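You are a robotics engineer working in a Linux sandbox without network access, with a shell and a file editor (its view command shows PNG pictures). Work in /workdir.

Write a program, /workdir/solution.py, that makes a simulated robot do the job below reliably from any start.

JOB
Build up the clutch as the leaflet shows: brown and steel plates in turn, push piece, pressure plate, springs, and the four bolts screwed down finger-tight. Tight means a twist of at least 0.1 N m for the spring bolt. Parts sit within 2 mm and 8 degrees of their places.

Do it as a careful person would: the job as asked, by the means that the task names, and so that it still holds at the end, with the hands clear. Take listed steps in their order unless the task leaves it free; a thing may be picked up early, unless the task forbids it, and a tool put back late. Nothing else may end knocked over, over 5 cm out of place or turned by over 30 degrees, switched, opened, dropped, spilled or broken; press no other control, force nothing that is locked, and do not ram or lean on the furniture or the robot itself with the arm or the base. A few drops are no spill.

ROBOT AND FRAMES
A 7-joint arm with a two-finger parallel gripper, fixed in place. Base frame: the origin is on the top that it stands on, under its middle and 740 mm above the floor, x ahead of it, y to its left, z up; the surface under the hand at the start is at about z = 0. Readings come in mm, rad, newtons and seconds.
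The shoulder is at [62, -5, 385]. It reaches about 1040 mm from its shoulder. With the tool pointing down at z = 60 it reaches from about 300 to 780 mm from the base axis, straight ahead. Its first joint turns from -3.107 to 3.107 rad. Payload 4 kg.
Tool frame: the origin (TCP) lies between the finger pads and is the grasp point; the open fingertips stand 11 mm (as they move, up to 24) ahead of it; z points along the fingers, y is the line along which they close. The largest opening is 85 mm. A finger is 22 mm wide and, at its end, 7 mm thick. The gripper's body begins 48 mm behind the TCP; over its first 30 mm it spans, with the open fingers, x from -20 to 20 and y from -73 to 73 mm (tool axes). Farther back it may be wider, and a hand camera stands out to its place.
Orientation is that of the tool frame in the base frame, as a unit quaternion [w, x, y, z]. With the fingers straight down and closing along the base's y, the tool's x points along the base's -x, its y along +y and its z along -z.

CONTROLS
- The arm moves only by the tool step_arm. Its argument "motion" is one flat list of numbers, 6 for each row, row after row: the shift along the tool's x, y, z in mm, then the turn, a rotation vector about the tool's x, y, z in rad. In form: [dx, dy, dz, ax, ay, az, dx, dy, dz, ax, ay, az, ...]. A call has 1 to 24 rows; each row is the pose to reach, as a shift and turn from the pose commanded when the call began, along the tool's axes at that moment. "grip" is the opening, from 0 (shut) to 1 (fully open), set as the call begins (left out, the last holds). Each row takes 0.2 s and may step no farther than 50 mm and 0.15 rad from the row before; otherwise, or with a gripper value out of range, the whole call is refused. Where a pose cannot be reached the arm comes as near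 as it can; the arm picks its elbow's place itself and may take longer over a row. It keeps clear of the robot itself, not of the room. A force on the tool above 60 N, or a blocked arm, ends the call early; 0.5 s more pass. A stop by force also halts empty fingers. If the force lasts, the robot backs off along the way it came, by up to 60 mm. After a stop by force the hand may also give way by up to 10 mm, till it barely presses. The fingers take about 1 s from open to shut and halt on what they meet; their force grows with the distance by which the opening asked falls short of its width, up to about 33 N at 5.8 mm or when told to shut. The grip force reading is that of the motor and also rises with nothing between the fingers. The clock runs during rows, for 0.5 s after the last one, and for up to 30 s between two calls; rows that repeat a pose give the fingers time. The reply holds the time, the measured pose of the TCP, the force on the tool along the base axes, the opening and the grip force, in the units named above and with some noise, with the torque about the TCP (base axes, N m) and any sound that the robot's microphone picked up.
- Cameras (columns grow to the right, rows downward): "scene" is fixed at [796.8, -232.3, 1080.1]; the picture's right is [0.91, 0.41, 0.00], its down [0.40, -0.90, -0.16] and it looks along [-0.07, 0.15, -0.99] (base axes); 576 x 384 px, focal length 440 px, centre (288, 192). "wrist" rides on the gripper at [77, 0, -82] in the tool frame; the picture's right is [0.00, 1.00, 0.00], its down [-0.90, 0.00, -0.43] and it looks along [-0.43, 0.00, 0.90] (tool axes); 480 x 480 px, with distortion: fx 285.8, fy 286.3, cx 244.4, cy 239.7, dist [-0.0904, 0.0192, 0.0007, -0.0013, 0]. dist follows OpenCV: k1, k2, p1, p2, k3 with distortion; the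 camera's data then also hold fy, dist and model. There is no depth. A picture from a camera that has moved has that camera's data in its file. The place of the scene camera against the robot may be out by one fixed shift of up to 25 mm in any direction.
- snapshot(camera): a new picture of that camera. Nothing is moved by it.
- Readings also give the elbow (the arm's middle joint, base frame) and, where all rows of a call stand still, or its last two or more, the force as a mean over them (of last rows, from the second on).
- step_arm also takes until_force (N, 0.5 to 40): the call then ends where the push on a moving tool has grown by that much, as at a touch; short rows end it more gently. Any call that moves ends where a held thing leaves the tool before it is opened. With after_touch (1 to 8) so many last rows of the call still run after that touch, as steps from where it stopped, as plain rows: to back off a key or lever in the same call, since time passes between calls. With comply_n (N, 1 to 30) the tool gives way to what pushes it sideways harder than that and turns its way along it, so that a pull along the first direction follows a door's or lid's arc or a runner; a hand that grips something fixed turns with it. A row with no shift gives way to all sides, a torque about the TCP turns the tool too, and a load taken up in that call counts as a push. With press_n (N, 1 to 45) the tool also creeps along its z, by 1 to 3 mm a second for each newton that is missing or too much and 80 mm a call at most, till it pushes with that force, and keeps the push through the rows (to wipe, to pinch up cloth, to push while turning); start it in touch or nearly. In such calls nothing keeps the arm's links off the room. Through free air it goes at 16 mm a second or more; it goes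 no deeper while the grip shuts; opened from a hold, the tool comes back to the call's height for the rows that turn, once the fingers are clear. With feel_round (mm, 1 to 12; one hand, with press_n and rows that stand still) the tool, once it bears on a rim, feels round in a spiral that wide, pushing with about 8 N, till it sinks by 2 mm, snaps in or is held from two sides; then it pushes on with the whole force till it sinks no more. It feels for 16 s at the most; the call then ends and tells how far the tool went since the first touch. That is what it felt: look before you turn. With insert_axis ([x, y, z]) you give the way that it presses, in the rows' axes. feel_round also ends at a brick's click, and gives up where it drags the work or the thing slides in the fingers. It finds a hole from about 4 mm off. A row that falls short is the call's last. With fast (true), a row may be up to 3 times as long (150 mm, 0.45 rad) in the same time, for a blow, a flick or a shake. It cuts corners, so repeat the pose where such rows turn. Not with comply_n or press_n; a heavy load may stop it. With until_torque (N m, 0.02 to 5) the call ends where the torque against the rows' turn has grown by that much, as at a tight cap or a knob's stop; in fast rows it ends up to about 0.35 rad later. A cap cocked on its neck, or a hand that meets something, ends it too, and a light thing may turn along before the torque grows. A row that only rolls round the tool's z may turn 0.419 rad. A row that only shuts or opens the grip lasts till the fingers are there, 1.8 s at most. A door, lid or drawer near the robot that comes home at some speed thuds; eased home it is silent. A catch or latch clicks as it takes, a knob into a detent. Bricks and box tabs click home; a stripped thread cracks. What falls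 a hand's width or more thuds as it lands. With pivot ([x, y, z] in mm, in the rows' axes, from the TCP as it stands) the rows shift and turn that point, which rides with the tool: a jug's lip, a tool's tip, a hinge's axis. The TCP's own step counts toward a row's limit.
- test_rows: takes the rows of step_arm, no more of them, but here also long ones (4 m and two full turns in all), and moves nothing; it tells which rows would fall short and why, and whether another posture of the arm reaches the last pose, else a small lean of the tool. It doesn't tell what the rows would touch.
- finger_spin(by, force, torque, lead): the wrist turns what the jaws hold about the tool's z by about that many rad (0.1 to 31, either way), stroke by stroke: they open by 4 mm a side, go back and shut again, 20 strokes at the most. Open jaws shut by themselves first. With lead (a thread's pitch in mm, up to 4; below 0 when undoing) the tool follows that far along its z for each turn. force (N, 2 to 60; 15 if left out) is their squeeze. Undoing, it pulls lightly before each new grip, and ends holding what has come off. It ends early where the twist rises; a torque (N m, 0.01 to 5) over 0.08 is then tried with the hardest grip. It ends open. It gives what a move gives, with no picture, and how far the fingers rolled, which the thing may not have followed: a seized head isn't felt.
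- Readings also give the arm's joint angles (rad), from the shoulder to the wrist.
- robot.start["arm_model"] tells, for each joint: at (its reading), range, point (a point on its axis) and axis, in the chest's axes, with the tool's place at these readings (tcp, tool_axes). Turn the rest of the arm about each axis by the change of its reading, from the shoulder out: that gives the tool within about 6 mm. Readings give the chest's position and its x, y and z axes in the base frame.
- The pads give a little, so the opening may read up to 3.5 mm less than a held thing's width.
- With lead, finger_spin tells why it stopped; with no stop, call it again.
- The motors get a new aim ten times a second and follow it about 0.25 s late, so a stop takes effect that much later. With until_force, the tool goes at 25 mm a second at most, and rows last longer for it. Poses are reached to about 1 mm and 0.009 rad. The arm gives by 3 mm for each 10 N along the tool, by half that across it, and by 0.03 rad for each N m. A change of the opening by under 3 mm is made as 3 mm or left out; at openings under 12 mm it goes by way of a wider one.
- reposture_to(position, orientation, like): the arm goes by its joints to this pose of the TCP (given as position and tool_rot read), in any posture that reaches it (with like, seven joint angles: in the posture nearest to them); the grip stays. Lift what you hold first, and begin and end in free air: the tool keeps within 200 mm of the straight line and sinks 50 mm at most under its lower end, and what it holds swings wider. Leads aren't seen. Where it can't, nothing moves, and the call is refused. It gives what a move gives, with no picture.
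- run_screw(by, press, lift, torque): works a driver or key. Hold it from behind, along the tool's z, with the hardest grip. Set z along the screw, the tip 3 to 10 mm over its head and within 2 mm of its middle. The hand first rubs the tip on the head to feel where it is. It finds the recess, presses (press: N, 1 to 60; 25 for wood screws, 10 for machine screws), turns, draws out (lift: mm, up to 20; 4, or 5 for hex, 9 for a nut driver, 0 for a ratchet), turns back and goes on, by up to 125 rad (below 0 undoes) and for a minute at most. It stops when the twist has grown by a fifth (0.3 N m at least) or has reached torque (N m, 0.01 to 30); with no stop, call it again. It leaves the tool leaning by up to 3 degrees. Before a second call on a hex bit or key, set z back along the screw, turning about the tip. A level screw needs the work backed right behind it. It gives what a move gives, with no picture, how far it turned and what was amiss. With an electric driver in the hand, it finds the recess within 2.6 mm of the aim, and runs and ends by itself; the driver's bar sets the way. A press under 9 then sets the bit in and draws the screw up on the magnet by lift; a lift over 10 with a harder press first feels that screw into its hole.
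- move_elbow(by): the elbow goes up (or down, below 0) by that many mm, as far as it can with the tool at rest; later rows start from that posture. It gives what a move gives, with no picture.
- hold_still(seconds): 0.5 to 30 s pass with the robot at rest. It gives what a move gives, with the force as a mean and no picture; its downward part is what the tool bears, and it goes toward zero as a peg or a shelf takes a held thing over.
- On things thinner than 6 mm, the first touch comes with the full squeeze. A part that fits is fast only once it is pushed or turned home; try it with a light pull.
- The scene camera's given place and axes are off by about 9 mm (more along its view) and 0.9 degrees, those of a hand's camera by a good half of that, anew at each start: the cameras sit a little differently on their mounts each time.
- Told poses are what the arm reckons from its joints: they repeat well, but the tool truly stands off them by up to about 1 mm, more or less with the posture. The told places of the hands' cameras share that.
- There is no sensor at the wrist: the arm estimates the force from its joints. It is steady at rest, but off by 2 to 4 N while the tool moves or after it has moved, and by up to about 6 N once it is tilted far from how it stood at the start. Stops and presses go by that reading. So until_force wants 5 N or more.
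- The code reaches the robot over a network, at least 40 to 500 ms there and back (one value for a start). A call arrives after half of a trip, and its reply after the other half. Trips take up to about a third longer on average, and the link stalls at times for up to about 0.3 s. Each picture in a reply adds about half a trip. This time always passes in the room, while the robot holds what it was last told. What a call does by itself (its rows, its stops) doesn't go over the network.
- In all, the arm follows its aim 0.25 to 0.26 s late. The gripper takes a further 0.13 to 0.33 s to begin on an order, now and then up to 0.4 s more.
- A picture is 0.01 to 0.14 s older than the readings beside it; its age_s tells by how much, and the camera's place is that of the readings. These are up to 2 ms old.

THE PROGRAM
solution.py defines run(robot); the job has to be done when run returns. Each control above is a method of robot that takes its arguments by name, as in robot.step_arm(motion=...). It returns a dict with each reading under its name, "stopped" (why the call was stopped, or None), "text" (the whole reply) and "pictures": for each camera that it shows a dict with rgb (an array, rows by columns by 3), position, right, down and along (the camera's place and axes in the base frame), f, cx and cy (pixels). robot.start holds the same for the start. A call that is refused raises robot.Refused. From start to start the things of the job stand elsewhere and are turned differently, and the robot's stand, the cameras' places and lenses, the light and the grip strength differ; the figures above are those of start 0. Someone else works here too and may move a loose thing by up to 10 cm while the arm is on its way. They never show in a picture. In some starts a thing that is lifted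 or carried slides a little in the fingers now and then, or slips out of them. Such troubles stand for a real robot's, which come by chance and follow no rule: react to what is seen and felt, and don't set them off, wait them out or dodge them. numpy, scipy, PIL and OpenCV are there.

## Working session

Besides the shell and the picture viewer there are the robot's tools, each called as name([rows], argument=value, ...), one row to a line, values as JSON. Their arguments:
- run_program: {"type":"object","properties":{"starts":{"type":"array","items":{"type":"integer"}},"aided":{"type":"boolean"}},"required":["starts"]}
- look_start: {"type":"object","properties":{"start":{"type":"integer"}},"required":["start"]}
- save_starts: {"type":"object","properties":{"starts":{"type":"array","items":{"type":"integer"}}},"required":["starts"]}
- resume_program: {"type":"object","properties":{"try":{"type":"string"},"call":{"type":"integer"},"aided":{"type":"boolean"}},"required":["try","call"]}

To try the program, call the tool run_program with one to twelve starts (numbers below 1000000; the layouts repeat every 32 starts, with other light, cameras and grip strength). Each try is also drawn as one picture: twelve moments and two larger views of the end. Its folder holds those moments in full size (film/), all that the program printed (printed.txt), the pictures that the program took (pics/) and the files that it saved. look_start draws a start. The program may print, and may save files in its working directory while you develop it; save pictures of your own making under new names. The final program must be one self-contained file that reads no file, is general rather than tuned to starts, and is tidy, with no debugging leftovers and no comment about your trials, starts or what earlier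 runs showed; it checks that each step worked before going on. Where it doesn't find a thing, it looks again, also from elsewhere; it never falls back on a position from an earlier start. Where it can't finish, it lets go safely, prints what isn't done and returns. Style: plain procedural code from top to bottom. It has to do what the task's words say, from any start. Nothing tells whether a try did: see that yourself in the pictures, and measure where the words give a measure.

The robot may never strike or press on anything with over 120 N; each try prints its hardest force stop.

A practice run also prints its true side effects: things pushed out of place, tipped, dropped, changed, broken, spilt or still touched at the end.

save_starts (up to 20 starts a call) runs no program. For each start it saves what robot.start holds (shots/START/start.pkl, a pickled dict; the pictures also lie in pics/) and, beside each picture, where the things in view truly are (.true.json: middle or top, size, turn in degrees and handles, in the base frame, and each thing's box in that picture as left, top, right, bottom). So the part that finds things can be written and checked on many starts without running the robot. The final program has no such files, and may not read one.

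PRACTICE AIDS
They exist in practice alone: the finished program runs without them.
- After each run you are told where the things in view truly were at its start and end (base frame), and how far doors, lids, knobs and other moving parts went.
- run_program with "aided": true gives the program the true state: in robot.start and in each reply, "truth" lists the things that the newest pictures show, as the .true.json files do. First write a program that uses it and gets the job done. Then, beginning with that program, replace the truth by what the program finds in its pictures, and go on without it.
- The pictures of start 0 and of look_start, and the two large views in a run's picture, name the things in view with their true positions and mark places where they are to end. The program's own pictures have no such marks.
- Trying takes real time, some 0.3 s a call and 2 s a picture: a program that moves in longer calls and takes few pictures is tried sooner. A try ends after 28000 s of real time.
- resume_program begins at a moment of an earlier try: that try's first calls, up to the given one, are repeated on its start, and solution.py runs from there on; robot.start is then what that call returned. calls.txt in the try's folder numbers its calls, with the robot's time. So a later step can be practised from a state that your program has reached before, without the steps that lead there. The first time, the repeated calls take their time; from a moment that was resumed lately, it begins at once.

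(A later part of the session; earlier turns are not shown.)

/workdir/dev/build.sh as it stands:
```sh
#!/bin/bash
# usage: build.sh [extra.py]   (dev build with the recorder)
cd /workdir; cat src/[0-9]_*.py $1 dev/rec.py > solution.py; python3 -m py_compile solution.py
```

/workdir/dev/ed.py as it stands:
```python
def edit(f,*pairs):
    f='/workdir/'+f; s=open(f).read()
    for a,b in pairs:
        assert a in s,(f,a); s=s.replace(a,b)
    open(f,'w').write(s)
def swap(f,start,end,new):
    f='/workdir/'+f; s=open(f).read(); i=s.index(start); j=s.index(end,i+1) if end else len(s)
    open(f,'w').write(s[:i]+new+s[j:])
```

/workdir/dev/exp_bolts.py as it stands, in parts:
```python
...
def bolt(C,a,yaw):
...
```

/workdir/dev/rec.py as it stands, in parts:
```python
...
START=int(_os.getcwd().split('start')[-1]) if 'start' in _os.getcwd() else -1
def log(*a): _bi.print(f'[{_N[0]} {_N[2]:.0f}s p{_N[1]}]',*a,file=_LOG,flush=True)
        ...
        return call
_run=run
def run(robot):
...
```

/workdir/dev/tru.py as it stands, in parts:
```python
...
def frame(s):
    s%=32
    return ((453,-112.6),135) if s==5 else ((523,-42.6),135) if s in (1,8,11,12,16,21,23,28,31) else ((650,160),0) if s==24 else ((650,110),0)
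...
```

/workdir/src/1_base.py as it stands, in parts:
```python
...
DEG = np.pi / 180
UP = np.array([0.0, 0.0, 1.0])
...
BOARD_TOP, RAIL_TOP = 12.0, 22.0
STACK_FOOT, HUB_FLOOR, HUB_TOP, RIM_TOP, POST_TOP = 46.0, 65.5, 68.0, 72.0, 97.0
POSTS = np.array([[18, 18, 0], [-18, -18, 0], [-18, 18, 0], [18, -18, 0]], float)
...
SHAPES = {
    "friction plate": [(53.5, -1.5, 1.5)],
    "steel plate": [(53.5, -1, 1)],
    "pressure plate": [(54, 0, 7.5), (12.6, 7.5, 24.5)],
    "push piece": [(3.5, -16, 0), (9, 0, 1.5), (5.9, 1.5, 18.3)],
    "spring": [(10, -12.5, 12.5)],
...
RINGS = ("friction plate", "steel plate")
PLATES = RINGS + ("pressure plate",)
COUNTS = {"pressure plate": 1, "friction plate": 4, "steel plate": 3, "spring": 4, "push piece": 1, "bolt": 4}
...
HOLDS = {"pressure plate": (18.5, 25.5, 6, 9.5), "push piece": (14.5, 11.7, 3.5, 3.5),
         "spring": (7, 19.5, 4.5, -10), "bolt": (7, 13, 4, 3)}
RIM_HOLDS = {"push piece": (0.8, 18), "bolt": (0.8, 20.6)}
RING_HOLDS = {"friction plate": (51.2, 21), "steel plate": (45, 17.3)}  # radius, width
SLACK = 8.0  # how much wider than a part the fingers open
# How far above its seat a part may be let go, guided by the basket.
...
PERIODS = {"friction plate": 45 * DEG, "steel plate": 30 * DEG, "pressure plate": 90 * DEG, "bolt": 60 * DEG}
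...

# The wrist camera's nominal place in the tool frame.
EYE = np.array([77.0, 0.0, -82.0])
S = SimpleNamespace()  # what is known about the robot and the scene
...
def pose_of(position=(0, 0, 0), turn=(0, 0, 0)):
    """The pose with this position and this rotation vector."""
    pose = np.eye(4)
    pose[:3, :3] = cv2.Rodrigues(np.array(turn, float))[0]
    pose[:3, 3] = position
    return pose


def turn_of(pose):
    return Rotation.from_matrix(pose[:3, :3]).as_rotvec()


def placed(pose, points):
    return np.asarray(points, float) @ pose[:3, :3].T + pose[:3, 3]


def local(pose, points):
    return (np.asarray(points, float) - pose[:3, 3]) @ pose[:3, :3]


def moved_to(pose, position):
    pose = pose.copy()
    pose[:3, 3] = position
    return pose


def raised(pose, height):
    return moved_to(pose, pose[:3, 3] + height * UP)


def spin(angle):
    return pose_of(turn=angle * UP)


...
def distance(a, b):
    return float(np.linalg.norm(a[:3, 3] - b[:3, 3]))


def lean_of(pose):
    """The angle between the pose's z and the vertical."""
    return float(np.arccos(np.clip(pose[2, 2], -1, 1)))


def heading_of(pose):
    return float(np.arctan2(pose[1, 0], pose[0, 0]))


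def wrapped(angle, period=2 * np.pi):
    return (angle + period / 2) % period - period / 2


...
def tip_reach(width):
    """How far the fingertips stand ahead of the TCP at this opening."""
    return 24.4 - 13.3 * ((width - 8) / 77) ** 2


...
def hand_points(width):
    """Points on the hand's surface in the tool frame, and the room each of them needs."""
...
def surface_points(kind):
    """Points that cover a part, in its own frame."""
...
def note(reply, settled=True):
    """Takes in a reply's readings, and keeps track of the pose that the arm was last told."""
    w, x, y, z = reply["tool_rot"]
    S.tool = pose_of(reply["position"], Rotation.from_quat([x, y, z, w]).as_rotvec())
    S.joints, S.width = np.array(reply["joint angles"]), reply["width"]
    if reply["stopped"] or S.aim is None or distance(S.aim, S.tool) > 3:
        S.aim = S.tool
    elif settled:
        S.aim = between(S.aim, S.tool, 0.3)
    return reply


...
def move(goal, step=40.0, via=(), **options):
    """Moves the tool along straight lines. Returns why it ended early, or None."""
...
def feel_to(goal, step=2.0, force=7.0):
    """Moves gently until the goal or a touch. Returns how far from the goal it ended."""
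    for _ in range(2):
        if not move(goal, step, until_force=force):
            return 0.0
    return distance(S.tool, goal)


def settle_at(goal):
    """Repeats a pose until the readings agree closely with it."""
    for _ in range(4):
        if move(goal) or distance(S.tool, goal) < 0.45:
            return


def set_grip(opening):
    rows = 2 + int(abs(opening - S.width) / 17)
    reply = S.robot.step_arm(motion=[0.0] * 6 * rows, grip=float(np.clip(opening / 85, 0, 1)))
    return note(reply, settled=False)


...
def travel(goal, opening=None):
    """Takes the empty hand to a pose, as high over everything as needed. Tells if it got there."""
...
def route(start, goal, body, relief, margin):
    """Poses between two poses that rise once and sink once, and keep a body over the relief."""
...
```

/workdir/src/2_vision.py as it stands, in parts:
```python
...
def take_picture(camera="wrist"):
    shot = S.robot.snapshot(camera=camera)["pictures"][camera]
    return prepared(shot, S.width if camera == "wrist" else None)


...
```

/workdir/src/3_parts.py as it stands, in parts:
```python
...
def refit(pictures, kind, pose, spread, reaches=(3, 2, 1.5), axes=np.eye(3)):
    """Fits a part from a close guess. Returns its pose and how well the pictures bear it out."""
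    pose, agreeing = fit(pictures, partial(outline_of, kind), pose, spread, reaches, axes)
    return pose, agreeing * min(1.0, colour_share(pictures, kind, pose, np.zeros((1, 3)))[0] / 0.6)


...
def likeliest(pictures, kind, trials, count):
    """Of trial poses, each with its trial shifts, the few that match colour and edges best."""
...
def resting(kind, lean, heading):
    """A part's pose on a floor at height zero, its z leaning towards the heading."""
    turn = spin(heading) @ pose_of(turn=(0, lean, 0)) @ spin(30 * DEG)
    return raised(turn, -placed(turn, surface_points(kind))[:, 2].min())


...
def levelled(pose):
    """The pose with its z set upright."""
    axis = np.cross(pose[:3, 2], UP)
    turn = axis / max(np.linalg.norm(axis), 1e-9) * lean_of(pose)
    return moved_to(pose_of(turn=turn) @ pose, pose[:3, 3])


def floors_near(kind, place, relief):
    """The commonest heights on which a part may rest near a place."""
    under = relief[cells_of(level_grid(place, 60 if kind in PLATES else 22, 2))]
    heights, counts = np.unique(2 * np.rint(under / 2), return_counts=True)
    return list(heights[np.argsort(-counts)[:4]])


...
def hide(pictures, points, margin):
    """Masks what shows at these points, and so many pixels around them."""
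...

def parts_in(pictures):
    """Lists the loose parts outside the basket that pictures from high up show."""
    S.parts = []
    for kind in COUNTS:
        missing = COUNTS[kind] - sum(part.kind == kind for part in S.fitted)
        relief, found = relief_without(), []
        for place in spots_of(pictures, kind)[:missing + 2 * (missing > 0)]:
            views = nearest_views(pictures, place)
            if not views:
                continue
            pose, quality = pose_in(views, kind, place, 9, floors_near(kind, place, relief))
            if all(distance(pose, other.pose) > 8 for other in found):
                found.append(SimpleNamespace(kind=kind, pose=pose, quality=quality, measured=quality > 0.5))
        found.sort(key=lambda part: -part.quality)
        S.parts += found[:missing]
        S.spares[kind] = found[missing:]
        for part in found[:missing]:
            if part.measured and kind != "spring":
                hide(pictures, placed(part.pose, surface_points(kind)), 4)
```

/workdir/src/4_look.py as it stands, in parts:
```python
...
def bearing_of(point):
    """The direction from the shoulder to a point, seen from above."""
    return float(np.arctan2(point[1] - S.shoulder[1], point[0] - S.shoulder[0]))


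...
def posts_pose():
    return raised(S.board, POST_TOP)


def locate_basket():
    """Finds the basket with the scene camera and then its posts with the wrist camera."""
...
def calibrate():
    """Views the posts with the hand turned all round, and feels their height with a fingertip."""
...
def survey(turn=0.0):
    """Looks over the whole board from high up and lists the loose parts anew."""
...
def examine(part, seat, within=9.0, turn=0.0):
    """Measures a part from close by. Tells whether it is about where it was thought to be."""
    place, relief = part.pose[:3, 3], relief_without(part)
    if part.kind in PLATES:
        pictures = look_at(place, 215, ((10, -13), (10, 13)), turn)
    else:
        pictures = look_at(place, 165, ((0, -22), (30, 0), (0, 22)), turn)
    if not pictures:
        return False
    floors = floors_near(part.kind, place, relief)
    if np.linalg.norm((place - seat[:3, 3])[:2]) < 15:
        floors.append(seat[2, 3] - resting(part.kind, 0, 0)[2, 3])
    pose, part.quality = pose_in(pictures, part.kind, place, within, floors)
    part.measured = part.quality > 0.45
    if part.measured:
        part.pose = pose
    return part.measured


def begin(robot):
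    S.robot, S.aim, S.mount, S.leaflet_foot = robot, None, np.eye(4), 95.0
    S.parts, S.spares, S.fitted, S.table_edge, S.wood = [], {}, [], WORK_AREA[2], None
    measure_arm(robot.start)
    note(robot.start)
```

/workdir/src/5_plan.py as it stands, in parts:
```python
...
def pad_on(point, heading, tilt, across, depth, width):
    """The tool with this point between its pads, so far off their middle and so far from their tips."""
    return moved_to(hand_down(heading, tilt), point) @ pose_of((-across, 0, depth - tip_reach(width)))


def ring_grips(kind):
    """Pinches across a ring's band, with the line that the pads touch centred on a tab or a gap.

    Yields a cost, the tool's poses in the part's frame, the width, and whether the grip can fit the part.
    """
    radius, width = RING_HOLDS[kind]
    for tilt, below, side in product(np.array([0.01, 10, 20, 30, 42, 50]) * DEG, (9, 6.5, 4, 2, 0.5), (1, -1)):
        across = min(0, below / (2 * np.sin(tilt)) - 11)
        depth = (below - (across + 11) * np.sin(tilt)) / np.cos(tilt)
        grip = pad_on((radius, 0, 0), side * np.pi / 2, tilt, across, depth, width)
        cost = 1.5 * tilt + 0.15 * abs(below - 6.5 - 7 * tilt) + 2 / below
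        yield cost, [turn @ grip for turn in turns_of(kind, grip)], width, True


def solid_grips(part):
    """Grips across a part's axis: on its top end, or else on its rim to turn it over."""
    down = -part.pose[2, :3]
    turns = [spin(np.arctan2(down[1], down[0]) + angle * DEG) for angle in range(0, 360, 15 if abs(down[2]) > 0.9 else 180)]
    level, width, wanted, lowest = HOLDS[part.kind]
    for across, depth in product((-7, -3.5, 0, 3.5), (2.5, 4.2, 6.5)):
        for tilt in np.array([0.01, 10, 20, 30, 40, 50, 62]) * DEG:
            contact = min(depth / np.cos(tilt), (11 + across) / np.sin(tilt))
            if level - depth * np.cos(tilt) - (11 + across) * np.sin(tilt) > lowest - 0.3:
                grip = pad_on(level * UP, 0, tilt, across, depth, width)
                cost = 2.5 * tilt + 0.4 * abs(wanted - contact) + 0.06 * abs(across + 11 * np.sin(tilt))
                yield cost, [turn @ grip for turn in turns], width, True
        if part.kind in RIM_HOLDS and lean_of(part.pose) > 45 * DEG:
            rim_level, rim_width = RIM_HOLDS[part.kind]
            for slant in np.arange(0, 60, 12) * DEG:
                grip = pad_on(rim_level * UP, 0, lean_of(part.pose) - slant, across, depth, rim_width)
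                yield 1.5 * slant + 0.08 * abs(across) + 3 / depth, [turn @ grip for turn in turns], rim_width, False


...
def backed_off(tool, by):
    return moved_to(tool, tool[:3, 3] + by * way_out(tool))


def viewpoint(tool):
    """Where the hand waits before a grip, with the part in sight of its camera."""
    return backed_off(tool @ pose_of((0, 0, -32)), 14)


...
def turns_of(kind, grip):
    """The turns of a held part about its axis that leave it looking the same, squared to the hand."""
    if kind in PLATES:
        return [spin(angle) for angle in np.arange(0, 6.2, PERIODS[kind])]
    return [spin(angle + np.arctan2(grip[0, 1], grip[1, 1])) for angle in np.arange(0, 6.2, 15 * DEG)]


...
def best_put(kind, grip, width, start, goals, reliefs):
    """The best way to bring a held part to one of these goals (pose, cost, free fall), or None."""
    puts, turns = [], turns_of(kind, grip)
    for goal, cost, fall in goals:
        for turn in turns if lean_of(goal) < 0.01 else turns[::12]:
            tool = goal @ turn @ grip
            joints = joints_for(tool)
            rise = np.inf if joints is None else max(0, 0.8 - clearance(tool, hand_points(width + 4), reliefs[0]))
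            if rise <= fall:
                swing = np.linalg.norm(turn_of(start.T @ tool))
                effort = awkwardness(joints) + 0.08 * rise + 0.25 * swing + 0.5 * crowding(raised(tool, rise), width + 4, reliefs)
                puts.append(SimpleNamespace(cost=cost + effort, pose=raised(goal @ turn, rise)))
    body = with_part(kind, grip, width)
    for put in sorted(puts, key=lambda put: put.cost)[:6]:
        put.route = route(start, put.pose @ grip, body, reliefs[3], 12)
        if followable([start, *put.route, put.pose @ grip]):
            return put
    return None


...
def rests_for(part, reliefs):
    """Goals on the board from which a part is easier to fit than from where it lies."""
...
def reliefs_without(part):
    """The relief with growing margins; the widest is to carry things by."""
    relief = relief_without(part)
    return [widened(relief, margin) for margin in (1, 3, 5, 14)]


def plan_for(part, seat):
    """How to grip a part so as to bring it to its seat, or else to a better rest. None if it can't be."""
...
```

```bash
cd /workdir; cat > src/6_work.py <<'E'
# ---------------------------------------------------------------- taking and putting

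def grip_seen(part, grip):
    """Measures how a part sits in the fingers. Returns the tool's pose in the part's frame."""
    pictures, axes = [take_picture()], S.tool[:3, :3]
    expected = S.tool @ np.linalg.inv(grip)
    pose, quality = refit(pictures, part.kind, expected, (1.5, 0.5, 0.3, 0.03, 0.05, 0.05), axes=axes)
    if quality < 0.6 or distance(pose, expected) > 2:
        tips = S.tool @ pose_of((0, 0, tip_reach(S.width) - 5))
        shifts = np.array([(x, 0, z) for x, z in product(np.arange(-8, 9, 2.0), np.arange(-2, 9, 2.0))]) @ axes.T
        trials = [(tips @ pose_of(turn=(0, swing, 0)) @ np.linalg.inv(tips) @ expected, shifts)
                  for swing in np.arange(-40, 41, 5) * DEG]
        for trial in likeliest(pictures, part.kind, trials, 5):
            trial, trial_quality = refit(pictures, part.kind, trial, (2, 1, 2, 0.05, 0.08, 0.08), (5, 3, 2, 1.5), axes)
            if trial_quality > max(quality + 0.04, 0.35):
                pose, quality = trial, trial_quality
    part.pose, part.quality = pose if quality > 0.3 else expected, quality
    return np.linalg.inv(part.pose) @ S.tool


def close_on(part, grip, width):
    """Takes a last look at a part and shuts the fingers on it. Tells whether they hold it."""
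    if not travel(viewpoint(part.pose @ grip), width + SLACK):
        return False
    pose, part.quality = refit([take_picture()], part.kind, part.pose, (1.5, 1.5, 0.2, 0, 0, 0.02))
    if part.quality < 0.3:
        return False
    part.pose, tool = pose, pose @ grip
    if not move(backed_off(tool, 14), 15) and feel_to(tool) < 1.5:
        settle_at(tool)
        set_grip(0)
        if abs(S.width - width) < 3.8:
            return True
        set_grip(width + SLACK)
    move(backed_off(S.aim, 30), 10)
    return False


def holding():
    return S.holding and S.width > 5


def let_go():
    set_grip(S.width + 5)
    move(backed_off(S.aim, 30), 8)


def feel_in():
    """Feels round for the hole or post that the held part has just missed."""
    down = -S.aim[2, :3]
    reply = S.robot.step_arm(motion=[0.0] * 12, press_n=8, feel_round=3, insert_axis=down.tolist())
    S.aim = None
    note(reply)


def carry(part, plan, seat):
    """Lifts a gripped part and brings it to its seat or to a rest. Tells whether it was put down there."""
    reliefs, grip, origin = reliefs_without(part), np.linalg.inv(part.pose) @ S.tool, part.pose
    goals, misses = plan.goals, 0
    move(backed_off(S.aim, 22), 6)
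    for _ in range(10):
        if not holding():
            break
        grip = grip_seen(part, grip)
        put = best_put(part.kind, grip, plan.width, S.aim, goals, reliefs)
        if put is None or misses > 2:
            goals, misses = rests_for(part, reliefs) + [(origin, 20.0, 15.0)], 0
            continue
        tool = put.pose @ grip
        if np.linalg.norm((tool - S.aim)[:2, 3]) > 6 or np.linalg.norm(turn_of(tool.T @ S.aim)) > 0.1:
            move(put.route[-1], 30, via=put.route[:-1])
            continue
        settle_at(moved_to(tool, (*tool[:2, 3], S.aim[2, 3])))
        hover = S.aim
        short = feel_to(tool)
        if short > 2.5 and misses and holding() and part.kind not in RINGS and goals is plan.goals and plan.direct:
            feel_in()
            short = S.tool[2, 3] - tool[2, 3]
        if short <= 2.5 and holding():
            let_go()
            part.pose = moved_to(put.pose, put.goal[:3, 3])
            return True
        misses += 1
        move(hover, 6)
    if holding():
        feel_to(raised(S.aim, -200), 3)
        let_go()
    part.pose, part.measured = S.tool @ np.linalg.inv(grip), False
    return False


# ---------------------------------------------------------------- the job

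def leaflet_steps():
    """The kinds of part in the order of the leaflet, each with its pose once it is put on."""
    steps, level = [], STACK_FOOT
    for kind in (RINGS * 4)[:7]:
        half = SHAPES[kind][0][2] + 0.15
        steps.append((kind, (level + half) * UP))
        level += 2 * half
    steps += [("push piece", HUB_FLOOR * UP), ("pressure plate", level * UP)]
    steps += [(kind, post + height * UP) for kind, height in (("spring", 85.5), ("bolt", 106)) for post in POSTS]
    return [(kind, S.board @ pose_of(place)) for kind, place in steps]


def sits(part, seat):
    x, y, z = local(seat, part.pose[:3, 3])
    return np.hypot(x, y) < 3 and abs(z) < 2.8 and lean_of(part.pose) < (3 if part.kind in PLATES else 12) * DEG


def turn_in_line(part):
    """The order in which like parts are taken: what lies on other things, then row by row."""
    x, y, z = local(S.board, part.pose[:3, 3])
    return part.tries, not part.measured, not (part.kind in RINGS and z > RAIL_TOP + 4), round(y / 100), abs(x)


def find(kind, seat, afresh):
    """A loose part of this kind, measured from close by. Looks again, from other sides, if it has to."""
    for turn in (None, 0.0, 1.3, -1.3)[afresh:]:
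        if turn is not None:
            survey(turn)
        loose = sorted((part for part in S.parts if part.kind == kind), key=turn_in_line)
        if sum(part.measured for part in loose + S.fitted if part.kind == kind) < COUNTS[kind]:
            fallen = new_part(kind, moved_to(seat, (*S.board[:2, 3], seat[2, 3])))
            if examine(fallen, seat, 45, turn or 0.0):
                S.parts.append(fallen)
                return fallen
        for part in loose + S.spares[kind]:
            expected = part.measured
            if examine(part, seat, turn=turn or 0.0):
                S.parts = [other for other in S.parts if other is not part] + [part]
                S.spares[kind] = [other for other in S.spares[kind] if other is not part]
                return part
            if expected and turn is None:
                break
    raise RuntimeError(f"no loose {kind} was found")


def put_on(kind, seat):
    """Brings a part of this kind to its seat, and sees that it sits there."""
    part = find(kind, seat, False)
    for _ in range(14):
        if sits(part, seat):
            S.parts = [other for other in S.parts if other is not part]
            S.fitted.append(part)
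            return part
        plan = plan_for(part, seat)
        part.tries += 1
        if plan is None:
            part = find(kind, seat, False)
        elif close_on(part, plan.grip, plan.width) and not carry(part, plan, seat):
            part = find(kind, seat, True)
        elif not examine(part, seat):
            part = find(kind, seat, True)
    raise RuntimeError(f"a {kind} could not be brought to its seat")


def screw_down(bolt, seat):
    """Turns a bolt that stands in its post until it is down on the post and finger-tight."""
    level, width = HOLDS["bolt"][:2]
    for _ in range(3):
        heading = bearing_of(seat[:3, 3])
        heading += wrapped(heading_of(bolt.pose) - heading, 60 * DEG)
        bolt.pose = moved_to(levelled(bolt.pose), (*seat[:2, 3], bolt.pose[2, 3]))
        grip = np.linalg.inv(bolt.pose) @ pad_on(placed(bolt.pose, level * UP), heading, 0, 0, 3.5, width)
        tight = False
        if close_on(bolt, grip, width):
            for _ in range(6):
                reply = S.robot.finger_spin(by=25, force=20, torque=TIGHT, lead=PITCH)
                S.aim = None
                note(reply)
                if reply["stopped"]:
                    tight = "torque" in reply["stopped"]
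                    break
            bolt.pose = moved_to(bolt.pose, (S.tool @ np.linalg.inv(grip))[:3, 3])
            move(raised(S.aim, 30), 8)
        if examine(bolt, seat) and tight and bolt.pose[2, 3] < posts_pose()[2, 3] + 3.5:
            return
    raise RuntimeError("a bolt could not be screwed down")


def run(robot):
    begin(robot)
    try:
        locate_basket()
        calibrate()
        survey()
        for kind, seat in leaflet_steps():
            part = put_on(kind, seat)
            if kind == "bolt":
                screw_down(part, seat)
        print("The clutch is built up and its four bolts are finger-tight.")
    except (RuntimeError, robot.Refused) as trouble:
        missing = [f"{count - done} x {kind}" for kind, count in COUNTS.items()
                   if (done := sum(part.kind == kind for part in S.fitted)) < count]
        print(f"Not finished: {trouble}. Still to be fitted: {', '.join(missing) or 'nothing'}.")
    move(raised(S.aim, 80))
E
python3 - <<'E'
exec(open('/workdir/dev/ed.py').read())
edit('src/1_base.py',
 ('''    S.joints, S.width = np.array(reply["joint angles"]), reply["width"]
''','''    S.joints, S.width = np.array(reply["joint angles"]), reply["width"]
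    S.holding = reply["finger_force"] > 10 and "left the tool" not in (reply["stopped"] or "")
'''),
 ('''# The wrist camera's nominal''','''PITCH, TIGHT = 1.25, 0.16  # the bolts' thread, and the twist in N m at which turning ends

# The wrist camera's nominal'''))
edit('src/3_parts.py',
 ('''found.append(SimpleNamespace(kind=kind, pose=pose, quality=quality, measured=quality > 0.5))''','''found.append(new_part(kind, pose, quality))'''),
 ('''def parts_in(pictures):''','''def new_part(kind, pose, quality=0.0):
    return SimpleNamespace(kind=kind, pose=pose, quality=quality, measured=quality > 0.5, tries=0)


def parts_in(pictures):'''))
edit('src/4_look.py',
 ('''    floors = floors_near(part.kind, place, relief)
''','''    for other in S.fitted:
        if other.kind == part.kind not in PLATES and other is not part:
            hide(pictures, placed(other.pose, surface_points(other.kind)), 2)
    floors = floors_near(part.kind, place, relief)
'''),
 ('''    if np.linalg.norm((place - seat[:3, 3])[:2]) < 15:
        floors.append(seat[2, 3] - resting(part.kind, 0, 0)[2, 3])
''','''    if np.linalg.norm((place - seat[:3, 3])[:2]) < 30:
        floors += [pose[2, 3] - resting(part.kind, 0, 0)[2, 3] for pose in (seat, part.pose)]
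'''))
edit('src/5_plan.py',("cost=cost + effort, pose=raised(goal @ turn, rise))","cost=cost + effort, goal=goal, pose=raised(goal @ turn, rise))"))
s=open('/workdir/dev/rec.py').read()
i=s.index('_run=run')
s=s[:i]+'''_NAME={'friction plate':'friction plate','steel plate':'steel clutch plate','pressure plate':'pressure plate','push piece':'brass push piece','spring':'clutch spring','bolt':'spring bolt'}
_MID={'pressure plate':12.25,'push piece':1.15,'bolt':-2.05}
def _d(part):
    c=placed(part.pose,_MID.get(part.kind,0)*UP); b=np.linalg.inv(S.board)@part.pose
    s=f"{part.kind[:6]} {b[:3,3].round(1)} L{lean_of(part.pose)/DEG:.0f} y{wrapped(heading_of(b),PERIODS.get(part.kind,1e-9))/DEG:.0f} q{getattr(part,'quality',0):.2f}"
    T=[t for t in getattr(S,'truth',None) or [] if t['name']==_NAME[part.kind]]
    if T:
        t=min(T,key=lambda t:np.linalg.norm(t['centre']-c)); s+=f" |err {(c-t['centre']).round(1)} L{t['tilt']} y{wrapped(heading_of(part.pose)-t['yaw']*DEG,PERIODS.get(part.kind,1e-9))/DEG:.0f}"
    return s
def _wrap(name,after):
    f=globals()[name]
    def g(*a,**k):
        r=f(*a,**k); after(r,*a,**k); return r
    globals()[name]=g
def _plan(pl,part,seat):
    if pl is None: return log(' plan NONE')
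    a=part.pose@pl.grip; b=pl.put.pose@pl.grip
    log(f' plan {"direct" if pl.direct else "rest"} {pl.cost:.1f}+{pl.put.cost:.1f} w{pl.width} tilt {180-lean_of(a)/DEG:.0f}->{180-lean_of(b)/DEG:.0f} to',local(S.board,pl.put.pose[:3,3]).round(1),f'L{lean_of(pl.put.pose)/DEG:.0f}')
def _grip(g,part,old):
    d=np.linalg.inv(old)@g; log('  held',_d(part),'moved',(np.linalg.inv(g)[:3,3]-np.linalg.inv(old)[:3,3]).round(1),(turn_of(d)/DEG).round(1))
_wrap('examine',lambda r,part,*a,**k: log(' exam',r,_d(part)))
_wrap('plan_for',_plan); _wrap('grip_seen',_grip)
_wrap('close_on',lambda r,part,*a: log('  close',r,'w',S.width,_d(part)))
_wrap('carry',lambda r,part,*a: r or log('  CARRY FAILED',_d(part)))
_wrap('feel_to',lambda r,*a,**k: r>1.5 and log('  short',round(r,1)))
_wrap('feel_in',lambda r: log('  FEEL_IN',S.tool[:3,3]))
_wrap('put_on',lambda r,*a: log('DONE',len(S.fitted),r.kind))
_wrap('calibrate',lambda r: log('cal',S.board[:3,3],round(heading_of(S.board)/DEG,2)))
_wrap('survey',lambda r,*a: log('SURVEY',' '.join(f"{p.kind[:2]}({local(S.board,p.pose[:3,3])[0]:.0f},{local(S.board,p.pose[:3,3])[1]:.0f},{p.pose[2,3]:.0f}"+(f' L{lean_of(p.pose)/DEG:.0f}' if lean_of(p.pose)>.06 else '')+(f' q{p.quality:.2f}' if p.quality<.6 else '')+')' for p in S.parts)))
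def print(*a): log('PRINT',*a); _bi.print(*a)
'''+s[i:]
open('/workdir/dev/rec.py','w').write(s)
E
dev/build.sh && echo ok
```

```text
ok
```

run_program(starts=[3,1], aided=true)

```text
start 3: the program ran to its end; ended at 713 s after 405 calls; force stops 0; side effects: none; picture: runs/016_start3/film.png
truly, at the start (base frame, mm): friction plate middle [470.0, -38.0, 24.0], turned 0.0 degrees; steel clutch plate middle [830.0, -38.0, 23.0], turned 7.0 degrees; friction plate middle [320.0, -38.0, 24.0], turned 14.0 degrees; steel clutch plate middle [980.0, -38.0, 23.0], turned 21.0 degrees; friction plate middle [470.0, 118.0, 24.0], turned 28.0 degrees; steel clutch plate middle [980.0, 118.0, 23.0], turned 35.0 degrees; friction plate middle [320.0, 118.0, 24.0], turned 42.0 degrees; brass push piece middle [650.0, 0.0, 31.0], turned 0.0 degrees; pressure plate middle [830.0, 118.0, 34.0], turned 0.0 degrees; clutch spring middle [575.0, -42.0, 25.0], turned 0.0 degrees; clutch spring middle [625.0, -42.0, 25.0], turned 50.0 degrees; clutch spring middle [675.0, -42.0, 25.0], turned 100.0 degrees; clutch spring middle [725.0, -42.0, 25.0], turned 150.0 degrees; spring bolt middle [696.0, -138.0, 13.0], turned 61.0 degrees; spring bolt middle [478.0, -127.0, 13.0], turned -120.0 degrees; spring bolt middle [670.0, -95.0, 27.0], turned 0.0 degrees
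truly, at the end (base frame, mm): steel clutch plate middle [649.0, 110.0, 50.0], turned 0.0 degrees; friction plate middle [650.0, 110.0, 53.0], turned 90.0 degrees; steel clutch plate middle [980.0, -37.0, 23.0], turned 24.0 degrees; friction plate middle [470.0, 118.0, 24.0], turned 28.0 degrees; steel clutch plate middle [971.0, 121.0, 23.0], turned 41.0 degrees; friction plate middle [320.0, 118.0, 24.0], turned 42.0 degrees; brass push piece middle [650.0, 0.0, 31.0], turned 0.0 degrees; pressure plate middle [830.0, 118.0, 34.0], turned 0.0 degrees; clutch spring middle [575.0, -42.0, 25.0], turned 0.0 degrees; clutch spring middle [625.0, -42.0, 25.0], turned 50.0 degrees; clutch spring middle [675.0, -42.0, 25.0], turned 100.0 degrees; clutch spring middle [725.0, -42.0, 25.0], turned 150.0 degrees; spring bolt middle [696.0, -138.0, 13.0], turned 61.0 degrees; spring bolt middle [478.0, -127.0, 13.0], turned -120.0 degrees; spring bolt middle [670.0, -95.0, 27.0], turned 0.0 degrees; spring bolt middle [553.0, -136.0, 13.0], turned -157.0 degrees
Not finished: a steel plate could not be brought to its seat. Still to be fitted: 1 x pressure plate, 2 x friction plate, 2 x steel plate, 4 x spring, 1 x push piece, 4 x bolt.

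start 1: the program ran to its end; ended at 373 s after 250 calls; force stops 0; side effects: none; picture: runs/016_start1/film.png
truly, at the start (base frame, mm): friction plate middle [755.0, -65.0, 24.0], turned 135.0 degrees; steel clutch plate middle [501.0, 190.0, 23.0], turned 142.0 degrees; friction plate middle [861.0, -171.0, 24.0], turned 149.0 degrees; steel clutch plate middle [394.0, 296.0, 23.0], turned 156.0 degrees; friction plate middle [645.0, -175.0, 24.0], turned 163.0 degrees; steel clutch plate middle [284.0, 185.0, 23.0], turned 170.0 degrees; friction plate middle [751.0, -281.0, 24.0], turned 177.0 degrees; brass push piece middle [601.0, 36.0, 31.0], turned 135.0 degrees; pressure plate middle [390.0, 79.0, 34.0], turned 135.0 degrees; clutch spring middle [684.0, 12.0, 25.0], turned 135.0 degrees; clutch spring middle [648.0, 48.0, 25.0], turned -175.0 degrees; clutch spring middle [613.0, 83.0, 25.0], turned -125.0 degrees; clutch spring middle [556.0, 108.0, 25.0], turned -73.0 degrees; spring bolt middle [769.0, 48.0, 13.0], turned -150.0 degrees; spring bolt middle [813.0, 12.0, 13.0], turned -24.0 degrees; spring bolt middle [642.0, 187.0, 13.0], turned -160.0 degrees
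truly, at the end (base frame, mm): friction plate middle [524.0, -42.0, 48.0], turned 45.0 degrees; steel clutch plate middle [524.0, -42.0, 50.0], turned 135.0 degrees; friction plate middle [524.0, -42.0, 53.0], turned -135.0 degrees; steel clutch plate middle [521.0, -42.0, 69.0], turned 152.0 degrees; friction plate middle [645.0, -175.0, 24.0], turned 163.0 degrees; steel clutch plate middle [524.0, -41.0, 72.0], turned 165.0 degrees; friction plate middle [751.0, -281.0, 24.0], turned 177.0 degrees; brass push piece middle [601.0, 36.0, 31.0], turned 135.0 degrees; pressure plate middle [390.0, 79.0, 34.0], turned 135.0 degrees; clutch spring middle [684.0, 12.0, 25.0], turned 135.0 degrees; clutch spring middle [648.0, 48.0, 25.0], turned -175.0 degrees; clutch spring middle [613.0, 83.0, 25.0], turned -125.0 degrees; clutch spring middle [556.0, 108.0, 25.0], turned -73.0 degrees; spring bolt middle [769.0, 48.0, 13.0], turned -150.0 degrees; spring bolt middle [813.0, 12.0, 13.0], turned -24.0 degrees; spring bolt middle [642.0, 187.0, 13.0], turned -160.0 degrees
Not finished: a steel plate could not be brought to its seat. Still to be fitted: 1 x pressure plate, 2 x friction plate, 2 x steel plate, 4 x spring, 1 x push piece, 4 x bolt.
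```

```bash
cd /workdir; head -60 runs/016_start3/log.txt; echo; head -50 runs/016_start1/log.txt
```

```text
[26 62s p11]   short 10.0
[27 63s p11] cal [650.28 109.41  -0.56] -0.08
[49 96s p21] SURVEY pr(180,8,22) fr(-180,8,23) fr(-330,-148,24) fr(-330,8,23) fr(-180,-148,23) st(330,9,23) st(330,-148,23) st(180,-148,23) sp(75,-152,25) sp(25,-152,25) sp(-75,-152,24) sp(-25,-152,25) pu(0,-110,28) bo(46,-248,14) bo(-97,-246,14) bo(20,-205,29 L6) bo(-172,-237,14)
[53 116s p23]  exam True fricti [-179.7 -147.9   24.8] L0 y-0 q0.82 |err [ 0.4 -0.2  0.2] L0 y-0
[53 116s p23]  plan direct 0.6+3.1 w21 tilt 0->0 to [ 0.  0. 75.] L0
[60 132s p24]   close True w 21.2 fricti [-179.2 -147.4   24.8] L0 y-0 q0.75 |err [0.8 0.3 0.2] L0 y-0
[62 133s p25]   held fricti [-179.2 -147.3   46.4] L1 y-1 q0.63 |err [-0.1  0.4  0.8] L0 y-1 moved [ 0.2 -0.1  0. ] [-0.4 -1.4 -0.5]
[64 137s p26]   held fricti [ -0.    0.4 116.7] L2 y1 q0.62 |err [0.3 0.8 1.1] L2 y-1 moved [ 0.4  0.4 -1.3] [0.7 1.5 0.3]
[75 158s p28]  exam True fricti [ 0.8 -0.2 49.5] L0 y-0 q0.57 |err [1.1 0.2 0.9] L0 y-0
[75 158s p28] DONE 1 friction plate
[79 163s p30]  exam True steel  [ 180.  -147.5   23.2] L0 y7 q0.92 |err [ 0.1 -0.3 -0.4] L0 y-0
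[79 163s p30]  plan direct 2.9+3.0 w17.3 tilt 20->20 to [ 0.   0.  76.6] L0
[86 179s p31]   close True w 16.3 steel  [ 180.6 -148.5   23.2] L0 y7 q0.92 |err [ 0.7 -1.4 -0.3] L0 y-0
[87 180s p31] STOP step_arm move<carry<g<put_on stopped in row 3: the held thing left the tool; the commanded pose is now the measured one [785.8 -42.1  60.4]
[87 180s p31]   CARRY FAILED steel  [ 180.8 -148.8   38.4] L0 y7 q0.92 |err [ 0.9 -1.6 14.8] L0 y-0
[110 217s p41] SURVEY pr(180,8,22) fr(-180,8,24) fr(-330,8,24) fr(-330,-148,24) st(183,-145,23) st(330,9,23) st(330,-148,23) sp(75,-152,25) sp(25,-152,25) sp(-75,-152,25) sp(-25,-152,25) pu(0,-110,28) bo(-97,-246,14) bo(46,-248,14) bo(-172,-237,14) bo(20,-205,29)
[114 232s p43]  exam True steel  [ 182.7 -145.5   23.3] L0 y8 q0.94 |err [-0.2 -0.3 -0.3] L0 y-0
[114 232s p43]  plan direct 3.0+3.0 w17.3 tilt 20->20 to [ 0.   0.  76.6] L0
[121 249s p44] STOP step_arm set_grip<close_on<g<put_on stopped in row 3: the held thing left the tool; the commanded pose is now the measured one [791.1 -39.3  50.5]
[123 253s p44]   close False w 24.8 steel  [ 183.1 -146.3   23.3] L0 y8 q0.94 |err [ 0.2 -1.1 -0.3] L0 y-0
[129 264s p46]  exam True steel  [ 185.4 -142.4   23.2] L0 y10 q0.93 |err [-0.5 -0.2 -0.4] L0 y0
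[129 264s p46]  plan direct 2.6+3.0 w17.3 tilt 10->10 to [ 0.   0.  79.1] L0
[139 280s p47]   close True w 18.0 steel  [ 185.4 -142.6   23.2] L0 y10 q0.95 |err [-0.5 -0.5 -0.4] L0 y0
[141 282s p48]   held steel  [ 184.6 -142.6   45.4] L0 y10 q0.82 |err [-0.3 -0.4 -0.2] L0 y0 moved [-0.4  0.   0. ] [ 0.  -0.4  0. ]
[143 286s p49]   held steel  [ -0.2  -0.3 116.8] L0 y-0 q0.77 |err [ 0.1  0.1 -0.7] L0 y-0 moved [ 0.1 -0.1 -0. ] [ 0.1 -0.1  0.1]
[154 304s p51]  exam True steel  [-0.8 -0.1 50. ] L0 y-0 q0.72 |err [ 0.5 -0.7 -0.6] L0 y-0
[154 304s p51] DONE 2 steel plate
[158 310s p53]  exam True fricti [-329.8 -148.4   23.9] L0 y14 q0.75 |err [ 0.3 -0.5 -0.7] L0 y-0
[158 310s p53]  plan direct 2.4+3.1 w21 tilt 20->20 to [ 0.   0.  76.6] L0
[168 325s p54]   close True w 21.2 fricti [-330.  -148.5   23.9] L0 y14 q0.60 |err [ 0.1 -0.6 -0.7] L0 y-0
[170 327s p55]   held fricti [-330.3 -147.8   46.5] L0 y14 q0.55 |err [-0.2  0.  -0.1] L0 y-0 moved [ 0.5 -0.5 -0.4] [ 0.2 -0.1 -0.1]
[172 333s p56]   held fricti [  0.2  -0.6 117.8] L1 y1 q0.57 |err [0.5 0.8 1.2] L1 y1 moved [ 0.1  0.3 -1.6] [ 1.2 -0.3  0.4]
[186 356s p58]  exam True fricti [ 0.3 -0.  53.6] L0 y0 q0.69 |err [ 0.6 -0.6  0.1] L0 y0
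[186 356s p58] DONE 3 friction plate
[190 362s p60]  exam True steel  [ 330.  -147.7   23.1] L0 y-9 q0.90 |err [ 0.1 -0.7 -0.4] L0 y-0
[190 362s p60]  plan direct 7.5+3.9 w17.3 tilt 42->42 to [ 0.  0. 79.] L0
[202 382s p61]   close False w 24.8 steel  [ 330.  -147.1   23.1] L0 y-9 q0.87 |err [ 0.1 -0.1 -0.4] L0 y0
[208 391s p63]  exam True steel  [ 330.  -146.6   23. ] L0 y-8 q0.93 |err [ 0.1  0.4 -0.5] L0 y0
[208 391s p63]  plan direct 7.5+3.9 w17.3 tilt 42->42 to [ 0.  0. 79.] L0
[217 408s p64]   close False w 24.8 steel  [ 330.  -146.2   23. ] L0 y-7 q0.83 |err [ 0.1  0.8 -0.5] L0 y1
[223 416s p66]  exam True steel  [ 330.3 -145.7   23.2] L0 y-7 q0.90 |err [ 0.4  0.3 -0.3] L0 y-0
[223 416s p66]  plan direct 7.5+3.9 w17.3 tilt 42->42 to [ 0.  0. 79.] L0
[230 430s p67] STOP step_arm set_grip<close_on<g<put_on stopped in row 3: the held thing left the tool; the commanded pose is now the measured one [967.3 -80.2  48.3]
[232 433s p67]   close False w 24.8 steel  [ 330.2 -145.4   23.2] L0 y-7 q0.84 |err [ 0.3  0.6 -0.3] L0 y0
[238 442s p69]  exam True steel  [ 329.8 -145.9   22.8] L0 y-6 q0.93 |err [-0.1  0.1 -0.8] L0 y0
[238 442s p69]  plan NONE
[242 447s p71]  exam True steel  [330.    8.6  23. ] L0 y5 q0.93 |err [ 0.3 -0.5 -0.5] L0 y-0
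[242 447s p71]  plan direct 10.8+2.9 w17.3 tilt 50->50 to [ 0.   0.  83.3] L0
[250 462s p72] STOP step_arm set_grip<close_on<g<put_on stopped in row 2: the held thing left the tool; the commanded pose is now the measured one [973.4  71.7  47. ]
[252 466s p72]   close False w 24.8 steel  [329.9   8.9  23. ] L0 y6 q0.80 |err [ 0.2 -0.2 -0.5] L0 y0
[258 475s p74]  exam True steel  [327.2  10.3  23.3] L0 y9 q0.91 |err [ 0.5 -0.7 -0.3] L0 y-0
[258 475s p74]  plan direct 7.6+4.4 w17.3 tilt 42->42 to [ 0.  0. 79.] L0
[268 490s p75] STOP step_arm set_grip<close_on<g<put_on stopped in row 3: the held thing left the tool; the commanded pose is now the measured one [963.6 162.3  48.4]
[270 494s p75]   close False w 24.8 steel  [327.   10.5  23.3] L0 y9 q0.94 |err [ 0.3 -0.5 -0.3] L0 y-0
[276 502s p77]  exam True steel  [324.9   7.2  23.3] L0 y5 q0.90 |err [ 0.2  0.2 -0.2] L0 y-1
[276 502s p77]  plan direct 7.4+3.8 w17.3 tilt 42->42 to [ 0.  0. 79.] L0
[285 520s p78]   close False w 24.8 steel  [324.6   7.7  23.3] L0 y5 q0.85 |err [-0.1  0.7 -0.3] L0 y-0
[291 528s p80]  exam True steel  [324.7   8.4  23.2] L0 y5 q0.92 |err [-0.  -0.6 -0.3] L0 y-0
[291 528s p80]  plan direct 7.4+3.8 w17.3 tilt 42->42 to [ 0.  0. 79.] L0
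[302 547s p81]   close False w 24.8 steel  [324.4   8.8  23.2] L0 y5 q0.87 |err [-0.3 -0.2 -0.4] L0 y0

[26 57s p11]   short 11.6
[27 58s p11] cal [523.54 -41.45  -0.66] 135.05
[45 81s p19] SURVEY pr(180,8,21) fr(-330,-148,25) fr(-329,7,25) fr(-180,-148,23) fr(-180,8,23) st(330,8,22) st(180,-148,23) st(330,-148,23) sp(-25,-152,25) sp(83,-130,25) sp(-75,-152,26) sp(25,-152,24) pu(0,-110,28) bo(-167,-243,14) bo(78,-246,14) bo(-110,-238,15) bo(60,-205,29)
[49 100s p21]  exam True fricti [-180.2 -147.9   24.2] L0 y-0 q0.84 |err [ 0.6  1.  -0.4] L0 y0
[49 100s p21]  plan direct 0.5+3.3 w21 tilt 0->0 to [ 0.  0. 75.] L0
[59 114s p22]   close True w 21.1 fricti [-179.4 -148.5   24.2] L0 y0 q0.72 |err [ 0.5  1.9 -0.5] L0 y0
[61 116s p23]   held fricti [-179.  -148.1   45.7] L1 y0 q0.70 |err [-0.1  0.9  0.1] L0 y-1 moved [-0.1 -0.3  0.1] [-0.7  0.1  0.2]
[63 120s p24]   held fricti [ -0.9   0.1 115. ] L0 y1 q0.63 |err [1.1 0.8 0.3] L1 y-0 moved [ 0.5 -0.1  0. ] [0.6 0.1 0.4]
[77 139s p26]  exam True fricti [-0.6 -0.4 48.3] L0 y-0 q0.61 |err [ 0.2  0.4 -0.3] L0 y-0
[77 139s p26] DONE 1 friction plate
[81 143s p28]  exam True steel  [ 180.1 -147.6   22.7] L0 y7 q0.95 |err [-0.7  0.2 -0.9] L0 y-0
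[81 143s p28]  plan direct 1.9+2.9 w17.3 tilt 20->20 to [ 0.   0.  76.6] L0
[90 157s p29]   close True w 16.3 steel  [ 180.1 -146.8   22.7] L0 y7 q0.73 |err [-1.2 -0.3 -0.9] L0 y-0
[92 158s p30]   held steel  [ 180.1 -146.1   45. ] L0 y6 q0.73 |err [-0.7 -0.8 -0.7] L0 y-1 moved [-0.5  0.3  0.1] [-0.4 -0.4 -0.4]
[94 162s p31]   held steel  [ -0.2   1.1 113.8] L0 y-0 q0.73 |err [-0.1 -0.3 -0.8] L0 y-0 moved [-0.1  0.2 -0. ] [-0.1 -0.  -0.2]
[108 181s p33]  exam True steel  [-0.5 -0.1 50.3] L1 y0 q0.74 |err [-0.1  0.3 -0.3] L0 y0
[108 181s p33] DONE 2 steel plate
[112 187s p35]  exam True fricti [-330.  -148.    24.5] L0 y14 q0.87 |err [ 0.7  1.2 -0.1] L0 y0
[112 187s p35]  plan direct 2.7+3.5 w21 tilt 20->20 to [ 0.   0.  76.6] L0
[122 202s p36]   close True w 20.7 fricti [-330.1 -147.5   24.5] L0 y14 q0.85 |err [ 0.3  0.7 -0.1] L0 y0
[124 203s p37]   held fricti [-329.2 -146.7   45.7] L0 y15 q0.82 |err [ 0.2 -0.2  0.1] L0 y0 moved [-0.7  0.1 -0.1] [-0.4  0.2  1.1]
[126 208s p38]   held fricti [  0.5   1.4 114.7] L5 y2 q0.72 |err [ 1.2 -0.1  1.1] L5 y-0 moved [-2.6 -0.7  0.8] [0.9 4.5 2.3]
[138 226s p40]  exam True fricti [-0.6  0.1 53.9] L0 y-0 q0.74 |err [-0.1  0.1  0.3] L0 y-0
[138 226s p40] DONE 3 friction plate
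[142 230s p42]  exam True steel  [ 330.2 -147.5   22.6] L0 y-9 q0.90 |err [ 0.   0.2 -1. ] L0 y0
[142 230s p42]  plan direct 1.8+2.5 w17.3 tilt 20->20 to [ 0.   0.  76.6] L0
[149 242s p43]   close True w 16.3 steel  [ 330.6 -146.7   22.7] L0 y-10 q0.72 |err [-0.8 -0.  -1. ] L0 y-1
[151 244s p44]   held steel  [ 331.  -146.4   45.3] L2 y-9 q0.71 |err [-1.3 -0.  -0.4] L1 y-1 moved [-0.5 -0.5 -0.6] [ 0.7 -1.4  0.6]
[153 249s p45]   held steel  [ -0.    0.1 113.3] L1 y1 q0.66 |err [ 0.5  0.4 -0.4] L0 y-0 moved [0.  0.4 0.1] [0.7 0.1 0.6]
[154 250s p45] STOP step_arm move<settle_at<carry<g stopped in row 1: the held thing left the tool; the commanded pose is now the measured one [557.5 -72.1 135. ]
[156 256s p45]   CARRY FAILED steel  [  0.2   0.9 114.6] L0 y0 q0.66 |err [-0.2  0.   0.9] L0 y-1
[175 281s p53] SURVEY pr(180,8,22) fr(-180,8,23) fr(-330,8,24) st(330,9,22) sp(-25,-152,24) sp(-75,-152,24) sp(25,-152,24) sp(83,-130,26) pu(0,-110,27) bo(78,-246,14) bo(-110,-238,14) bo(-167,-243,14) bo(60,-204,30)
[179 297s p55]  exam True steel  [ 1.9  1.5 69.3] L0 y-14 q0.75 |err [ 0.1  0.9 -0.4] L0 y-1
[179 297s p55]  plan NONE
[183 302s p57]  exam True steel  [330.1   8.8  22.6] L0 y5 q0.88 |err [-0.3  0.6 -1. ] L0 y0
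[183 302s p57]  plan direct 1.8+2.4 w17.3 tilt 20->20 to [ 0.   0.  76.6] L0
[190 312s p58]   close True w 16.3 steel  [329.8   9.1  22.7] L0 y6 q0.66 |err [-0.3  0.1 -1. ] L0 y1
[192 314s p59]   held steel  [328.9  10.2  44.9] L2 y5 q0.80 |err [-0.5 -0.3 -0.7] L1 y1 moved [-0.7  0.4 -0.3] [-0.9 -1.4 -0.8]
[194 318s p60]   held steel  [ -0.2   0.2 113.7] L1 y-0 q0.76 |err [-0.5  0.3  0. ] L0 y-0 moved [-0.2  0.1 -0. ] [-0.5  0.2 -0.4]
[205 336s p62]  exam True steel  [-0.1 -1.  71.5] L0 y-0 q0.85 |err [ 0.3  0.2 -1.2] L0 y-0
[205 336s p62]  plan NONE
[209 339s p64]  exam True steel  [-0.1 -1.  71.6] L0 y-0 q0.83 |err [ 0.3  0.2 -1.1] L0 y-0
[209 339s p64]  plan NONE
[213 342s p66]  exam True steel  [-0.1 -0.9 71.5] L0 y-0 q0.85 |err [ 0.2  0.1 -1.1] L0 y-0
[213 342s p66]  plan NONE
[217 346s p68]  exam True steel  [-0.  -0.9 71.5] L0 y-0 q0.86 |err [ 0.2  0.2 -1.2] L0 y-0
[217 346s p68]  plan NONE
[221 349s p70]  exam True steel  [-0.1 -0.7 71. ] L0 y-0 q0.83 |err [ 0.1 -0.1 -1.7] L0 y-0
[221 349s p70]  plan NONE
[225 352s p72]  exam True steel  [ 0.1 -1.  71.1] L0 y-0 q0.85 |err [ 0.2  0.4 -1.5] L0 y-0
```

```bash
cd /workdir; python3 - <<'E'
exec(open('/workdir/dev/ed.py').read())
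edit('src/1_base.py',
 ('''RING_HOLDS = {"friction plate": (51.2, 21), "steel plate": (45, 17.3)}  # radius, width
SLACK = 8.0''','''# Pinches across a ring's band: turn from a tab or gap, radius, width, length of the pads' contact, cost.
RING_HOLDS = {"friction plate": [(0, 51.2, 21, (8, 99), 0)],
              "steel plate": [(0, 44.8, 17.5, (18, 99), 0),  # over two teeth
                              (15 * DEG, 45.5, 15.5, (7, 99), 0.8),  # on one tooth
                              (0, 47.2, 12.5, (4, 12), 2)]}  # between two teeth
SLACK = 7.0'''))
swap('src/5_plan.py','def ring_grips','def solid_grips','''def ring_grips(kind):
    """Pinches across a ring's band, centred on the line along which the pads touch it.

    Yields a cost, the tool's poses in the part's frame, the width, and whether the grip can fit the part.
    """
    for tilt, below, side in product(np.array([0.01, 10, 20, 30, 42, 50]) * DEG, (10, 8, 6.5, 5, 3.7, 2, 0.2), (1, -1)):
        across = min(0, below / (2 * np.sin(tilt)) - 11)
        depth = (below - (across + 11) * np.sin(tilt)) / np.cos(tilt)
        lines = np.minimum(np.maximum(below + np.array([-1, 2]), 0.1) / np.sin(tilt), 22) / np.cos(tilt)
        for angle, radius, width, (shortest, longest), cost in RING_HOLDS[kind]:
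            if shortest < lines[0] and lines[1] < longest:
                grip = spin(angle) @ pad_on((radius, 0, 0), side * np.pi / 2, tilt, across, depth, width)
                cost += 1.5 * tilt + 0.15 * abs(below - 6.5 - 7 * tilt) + 2 / max(below, 0.5)
                yield cost, [turn @ grip for turn in turns_of(kind, grip)], width, True


''')
E
cat > dev/x_steel.py <<'E'
def run(robot):
    begin(robot); locate_basket(); calibrate(); survey()
    seat=leaflet_steps()[1][1]; allh=list(RING_HOLDS['steel plate'])
    rings=sorted([p for p in S.parts if p.kind=='steel plate'],key=lambda p:-p.pose[0,3])
    rng=np.random.default_rng(START)
    for it in range(18):
        part=rings[it%2]
        RING_HOLDS['steel plate']=[allh[(2,1,2,1,0,1,2,1,2)[it//2]]]
        if not examine(part,seat): continue
        plan=plan_for(part,seat)
        if plan is None or not plan.direct: continue
        low=placed(part.pose@plan.grip,hand_points(plan.width)[0])[:,2].min(); log('   below',round(part.pose[2,3]-low,1))
        home=moved_to(spin(rng.uniform(-.12,.12))@part.pose,S.board[:3,3]+np.round(local(S.board,part.pose[:3,3])/[10,156,1]-[0,8/156,0])*[10,156,0]+[0,8,23])
        if not close_on(part,plan.grip,plan.width): continue
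        grip=np.linalg.inv(part.pose)@S.tool
        move(backed_off(S.aim,22),6); a=S.aim
        if not holding(): continue
        grip=grip_seen(part,grip)
        move(a,30,via=[raised(a,80),moved_to(spin(.5)@a,a[:3,3]+(-200,0,80)),raised(a,80)])
        if not holding(): continue
        grip=grip_seen(part,grip)
        move(raised(home@grip,12)); feel_to(raised(home@grip,.5)); let_go(); part.pose=home
E
export OMP_NUM_THREADS=1; python3 dev/t_plan.py 014_start2 014_start16 | grep  -e steel -e frict; dev/build.sh dev/x_steel.py
```

```text
 fricti [-330 -148   25] L0 0.2s cost 1.6+3.6 w21 tilt 20->20 q [0.1 0.4 0. ] [0.4 1.  0.9] z 76.5
 steel  [ 330 -147   23] L0 0.1s cost 6.9+4.2 w12.5 tilt 42->42 q [ 0.1  0.4 -0.2] [-0.8  1.2  2.2] z 77.2
 fricti [-180    8   25] L0 0.2s cost 1.8+2.2 w21 tilt 0->0 q [-0.   0.4 -0.7] [-0.   0.9 -0.3] z 70.5
 steel  [ 179 -147   25] L0 0.2s cost 2.2+2.7 w17.5 tilt 10->10 q [0.2 1.3 1.6] [0.2 0.9 1.1] z 77.5
 fricti [-330    8   25] L0 0.2s cost 1.2+2.6 w21 tilt 20->20 q [0.6 0.5 0.3] [0.3 1.2 1.1] z 78.0
 steel  [329   9  24] L0 0.1s cost 6.8+3.4 w12.5 tilt 42->42 q [-0.   0.4  0. ] [-0.8  1.2  2.2] z 77.2
 fricti [-180 -148   25] L0 0.2s cost 0.6+1.9 w21 tilt 0->0 q [0.  0.4 1.7] [0.  1.  1.4] z 75.0
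 fricti [-179 -148   25] L0 0.2s cost 0.5+3.3 w21 tilt 0->0 q [0.  1.  0.8] [0.  0.4 0.8] z 74.8
 steel  [331   9  24] L0 0.3s cost 0.9+3.9 w17.5 tilt 20->20 q [0.  0.6 0. ] [0.3 0.9 0.5] z 89.1
 fricti [-329 -148   25] L0 0.2s cost 1.9+3.5 w21 tilt 20->20 q [ 0.1  0.8 -0.4] [-0.8  0.4  1.9] z 76.3
 steel  [ 331 -147   24] L0 0.4s cost 1.7+4.1 w15.5 tilt 20->20 q [0. 1. 0.] [0.4 0.8 0.6] z 94.6
 fricti [-178    8   26] L0 0.2s cost 1.4+2.1 w21 tilt 10->10 q [-0.   1.2 -0.1] [-0.1  0.8 -0.6] z 72.0
 steel  [ 181 -147   24] L0 0.5s cost 2.2+3.1 w17.5 tilt 20->20 q [0.1 1.  0.2] [0.3 0.9 0.5] z 89.1
 fricti [-328    8   26] L0 0.2s cost 1.2+2.1 w21 tilt 10->10 q [-0.2  1.  -1.9] [-0.1  0.7 -0.4] z 74.8
```

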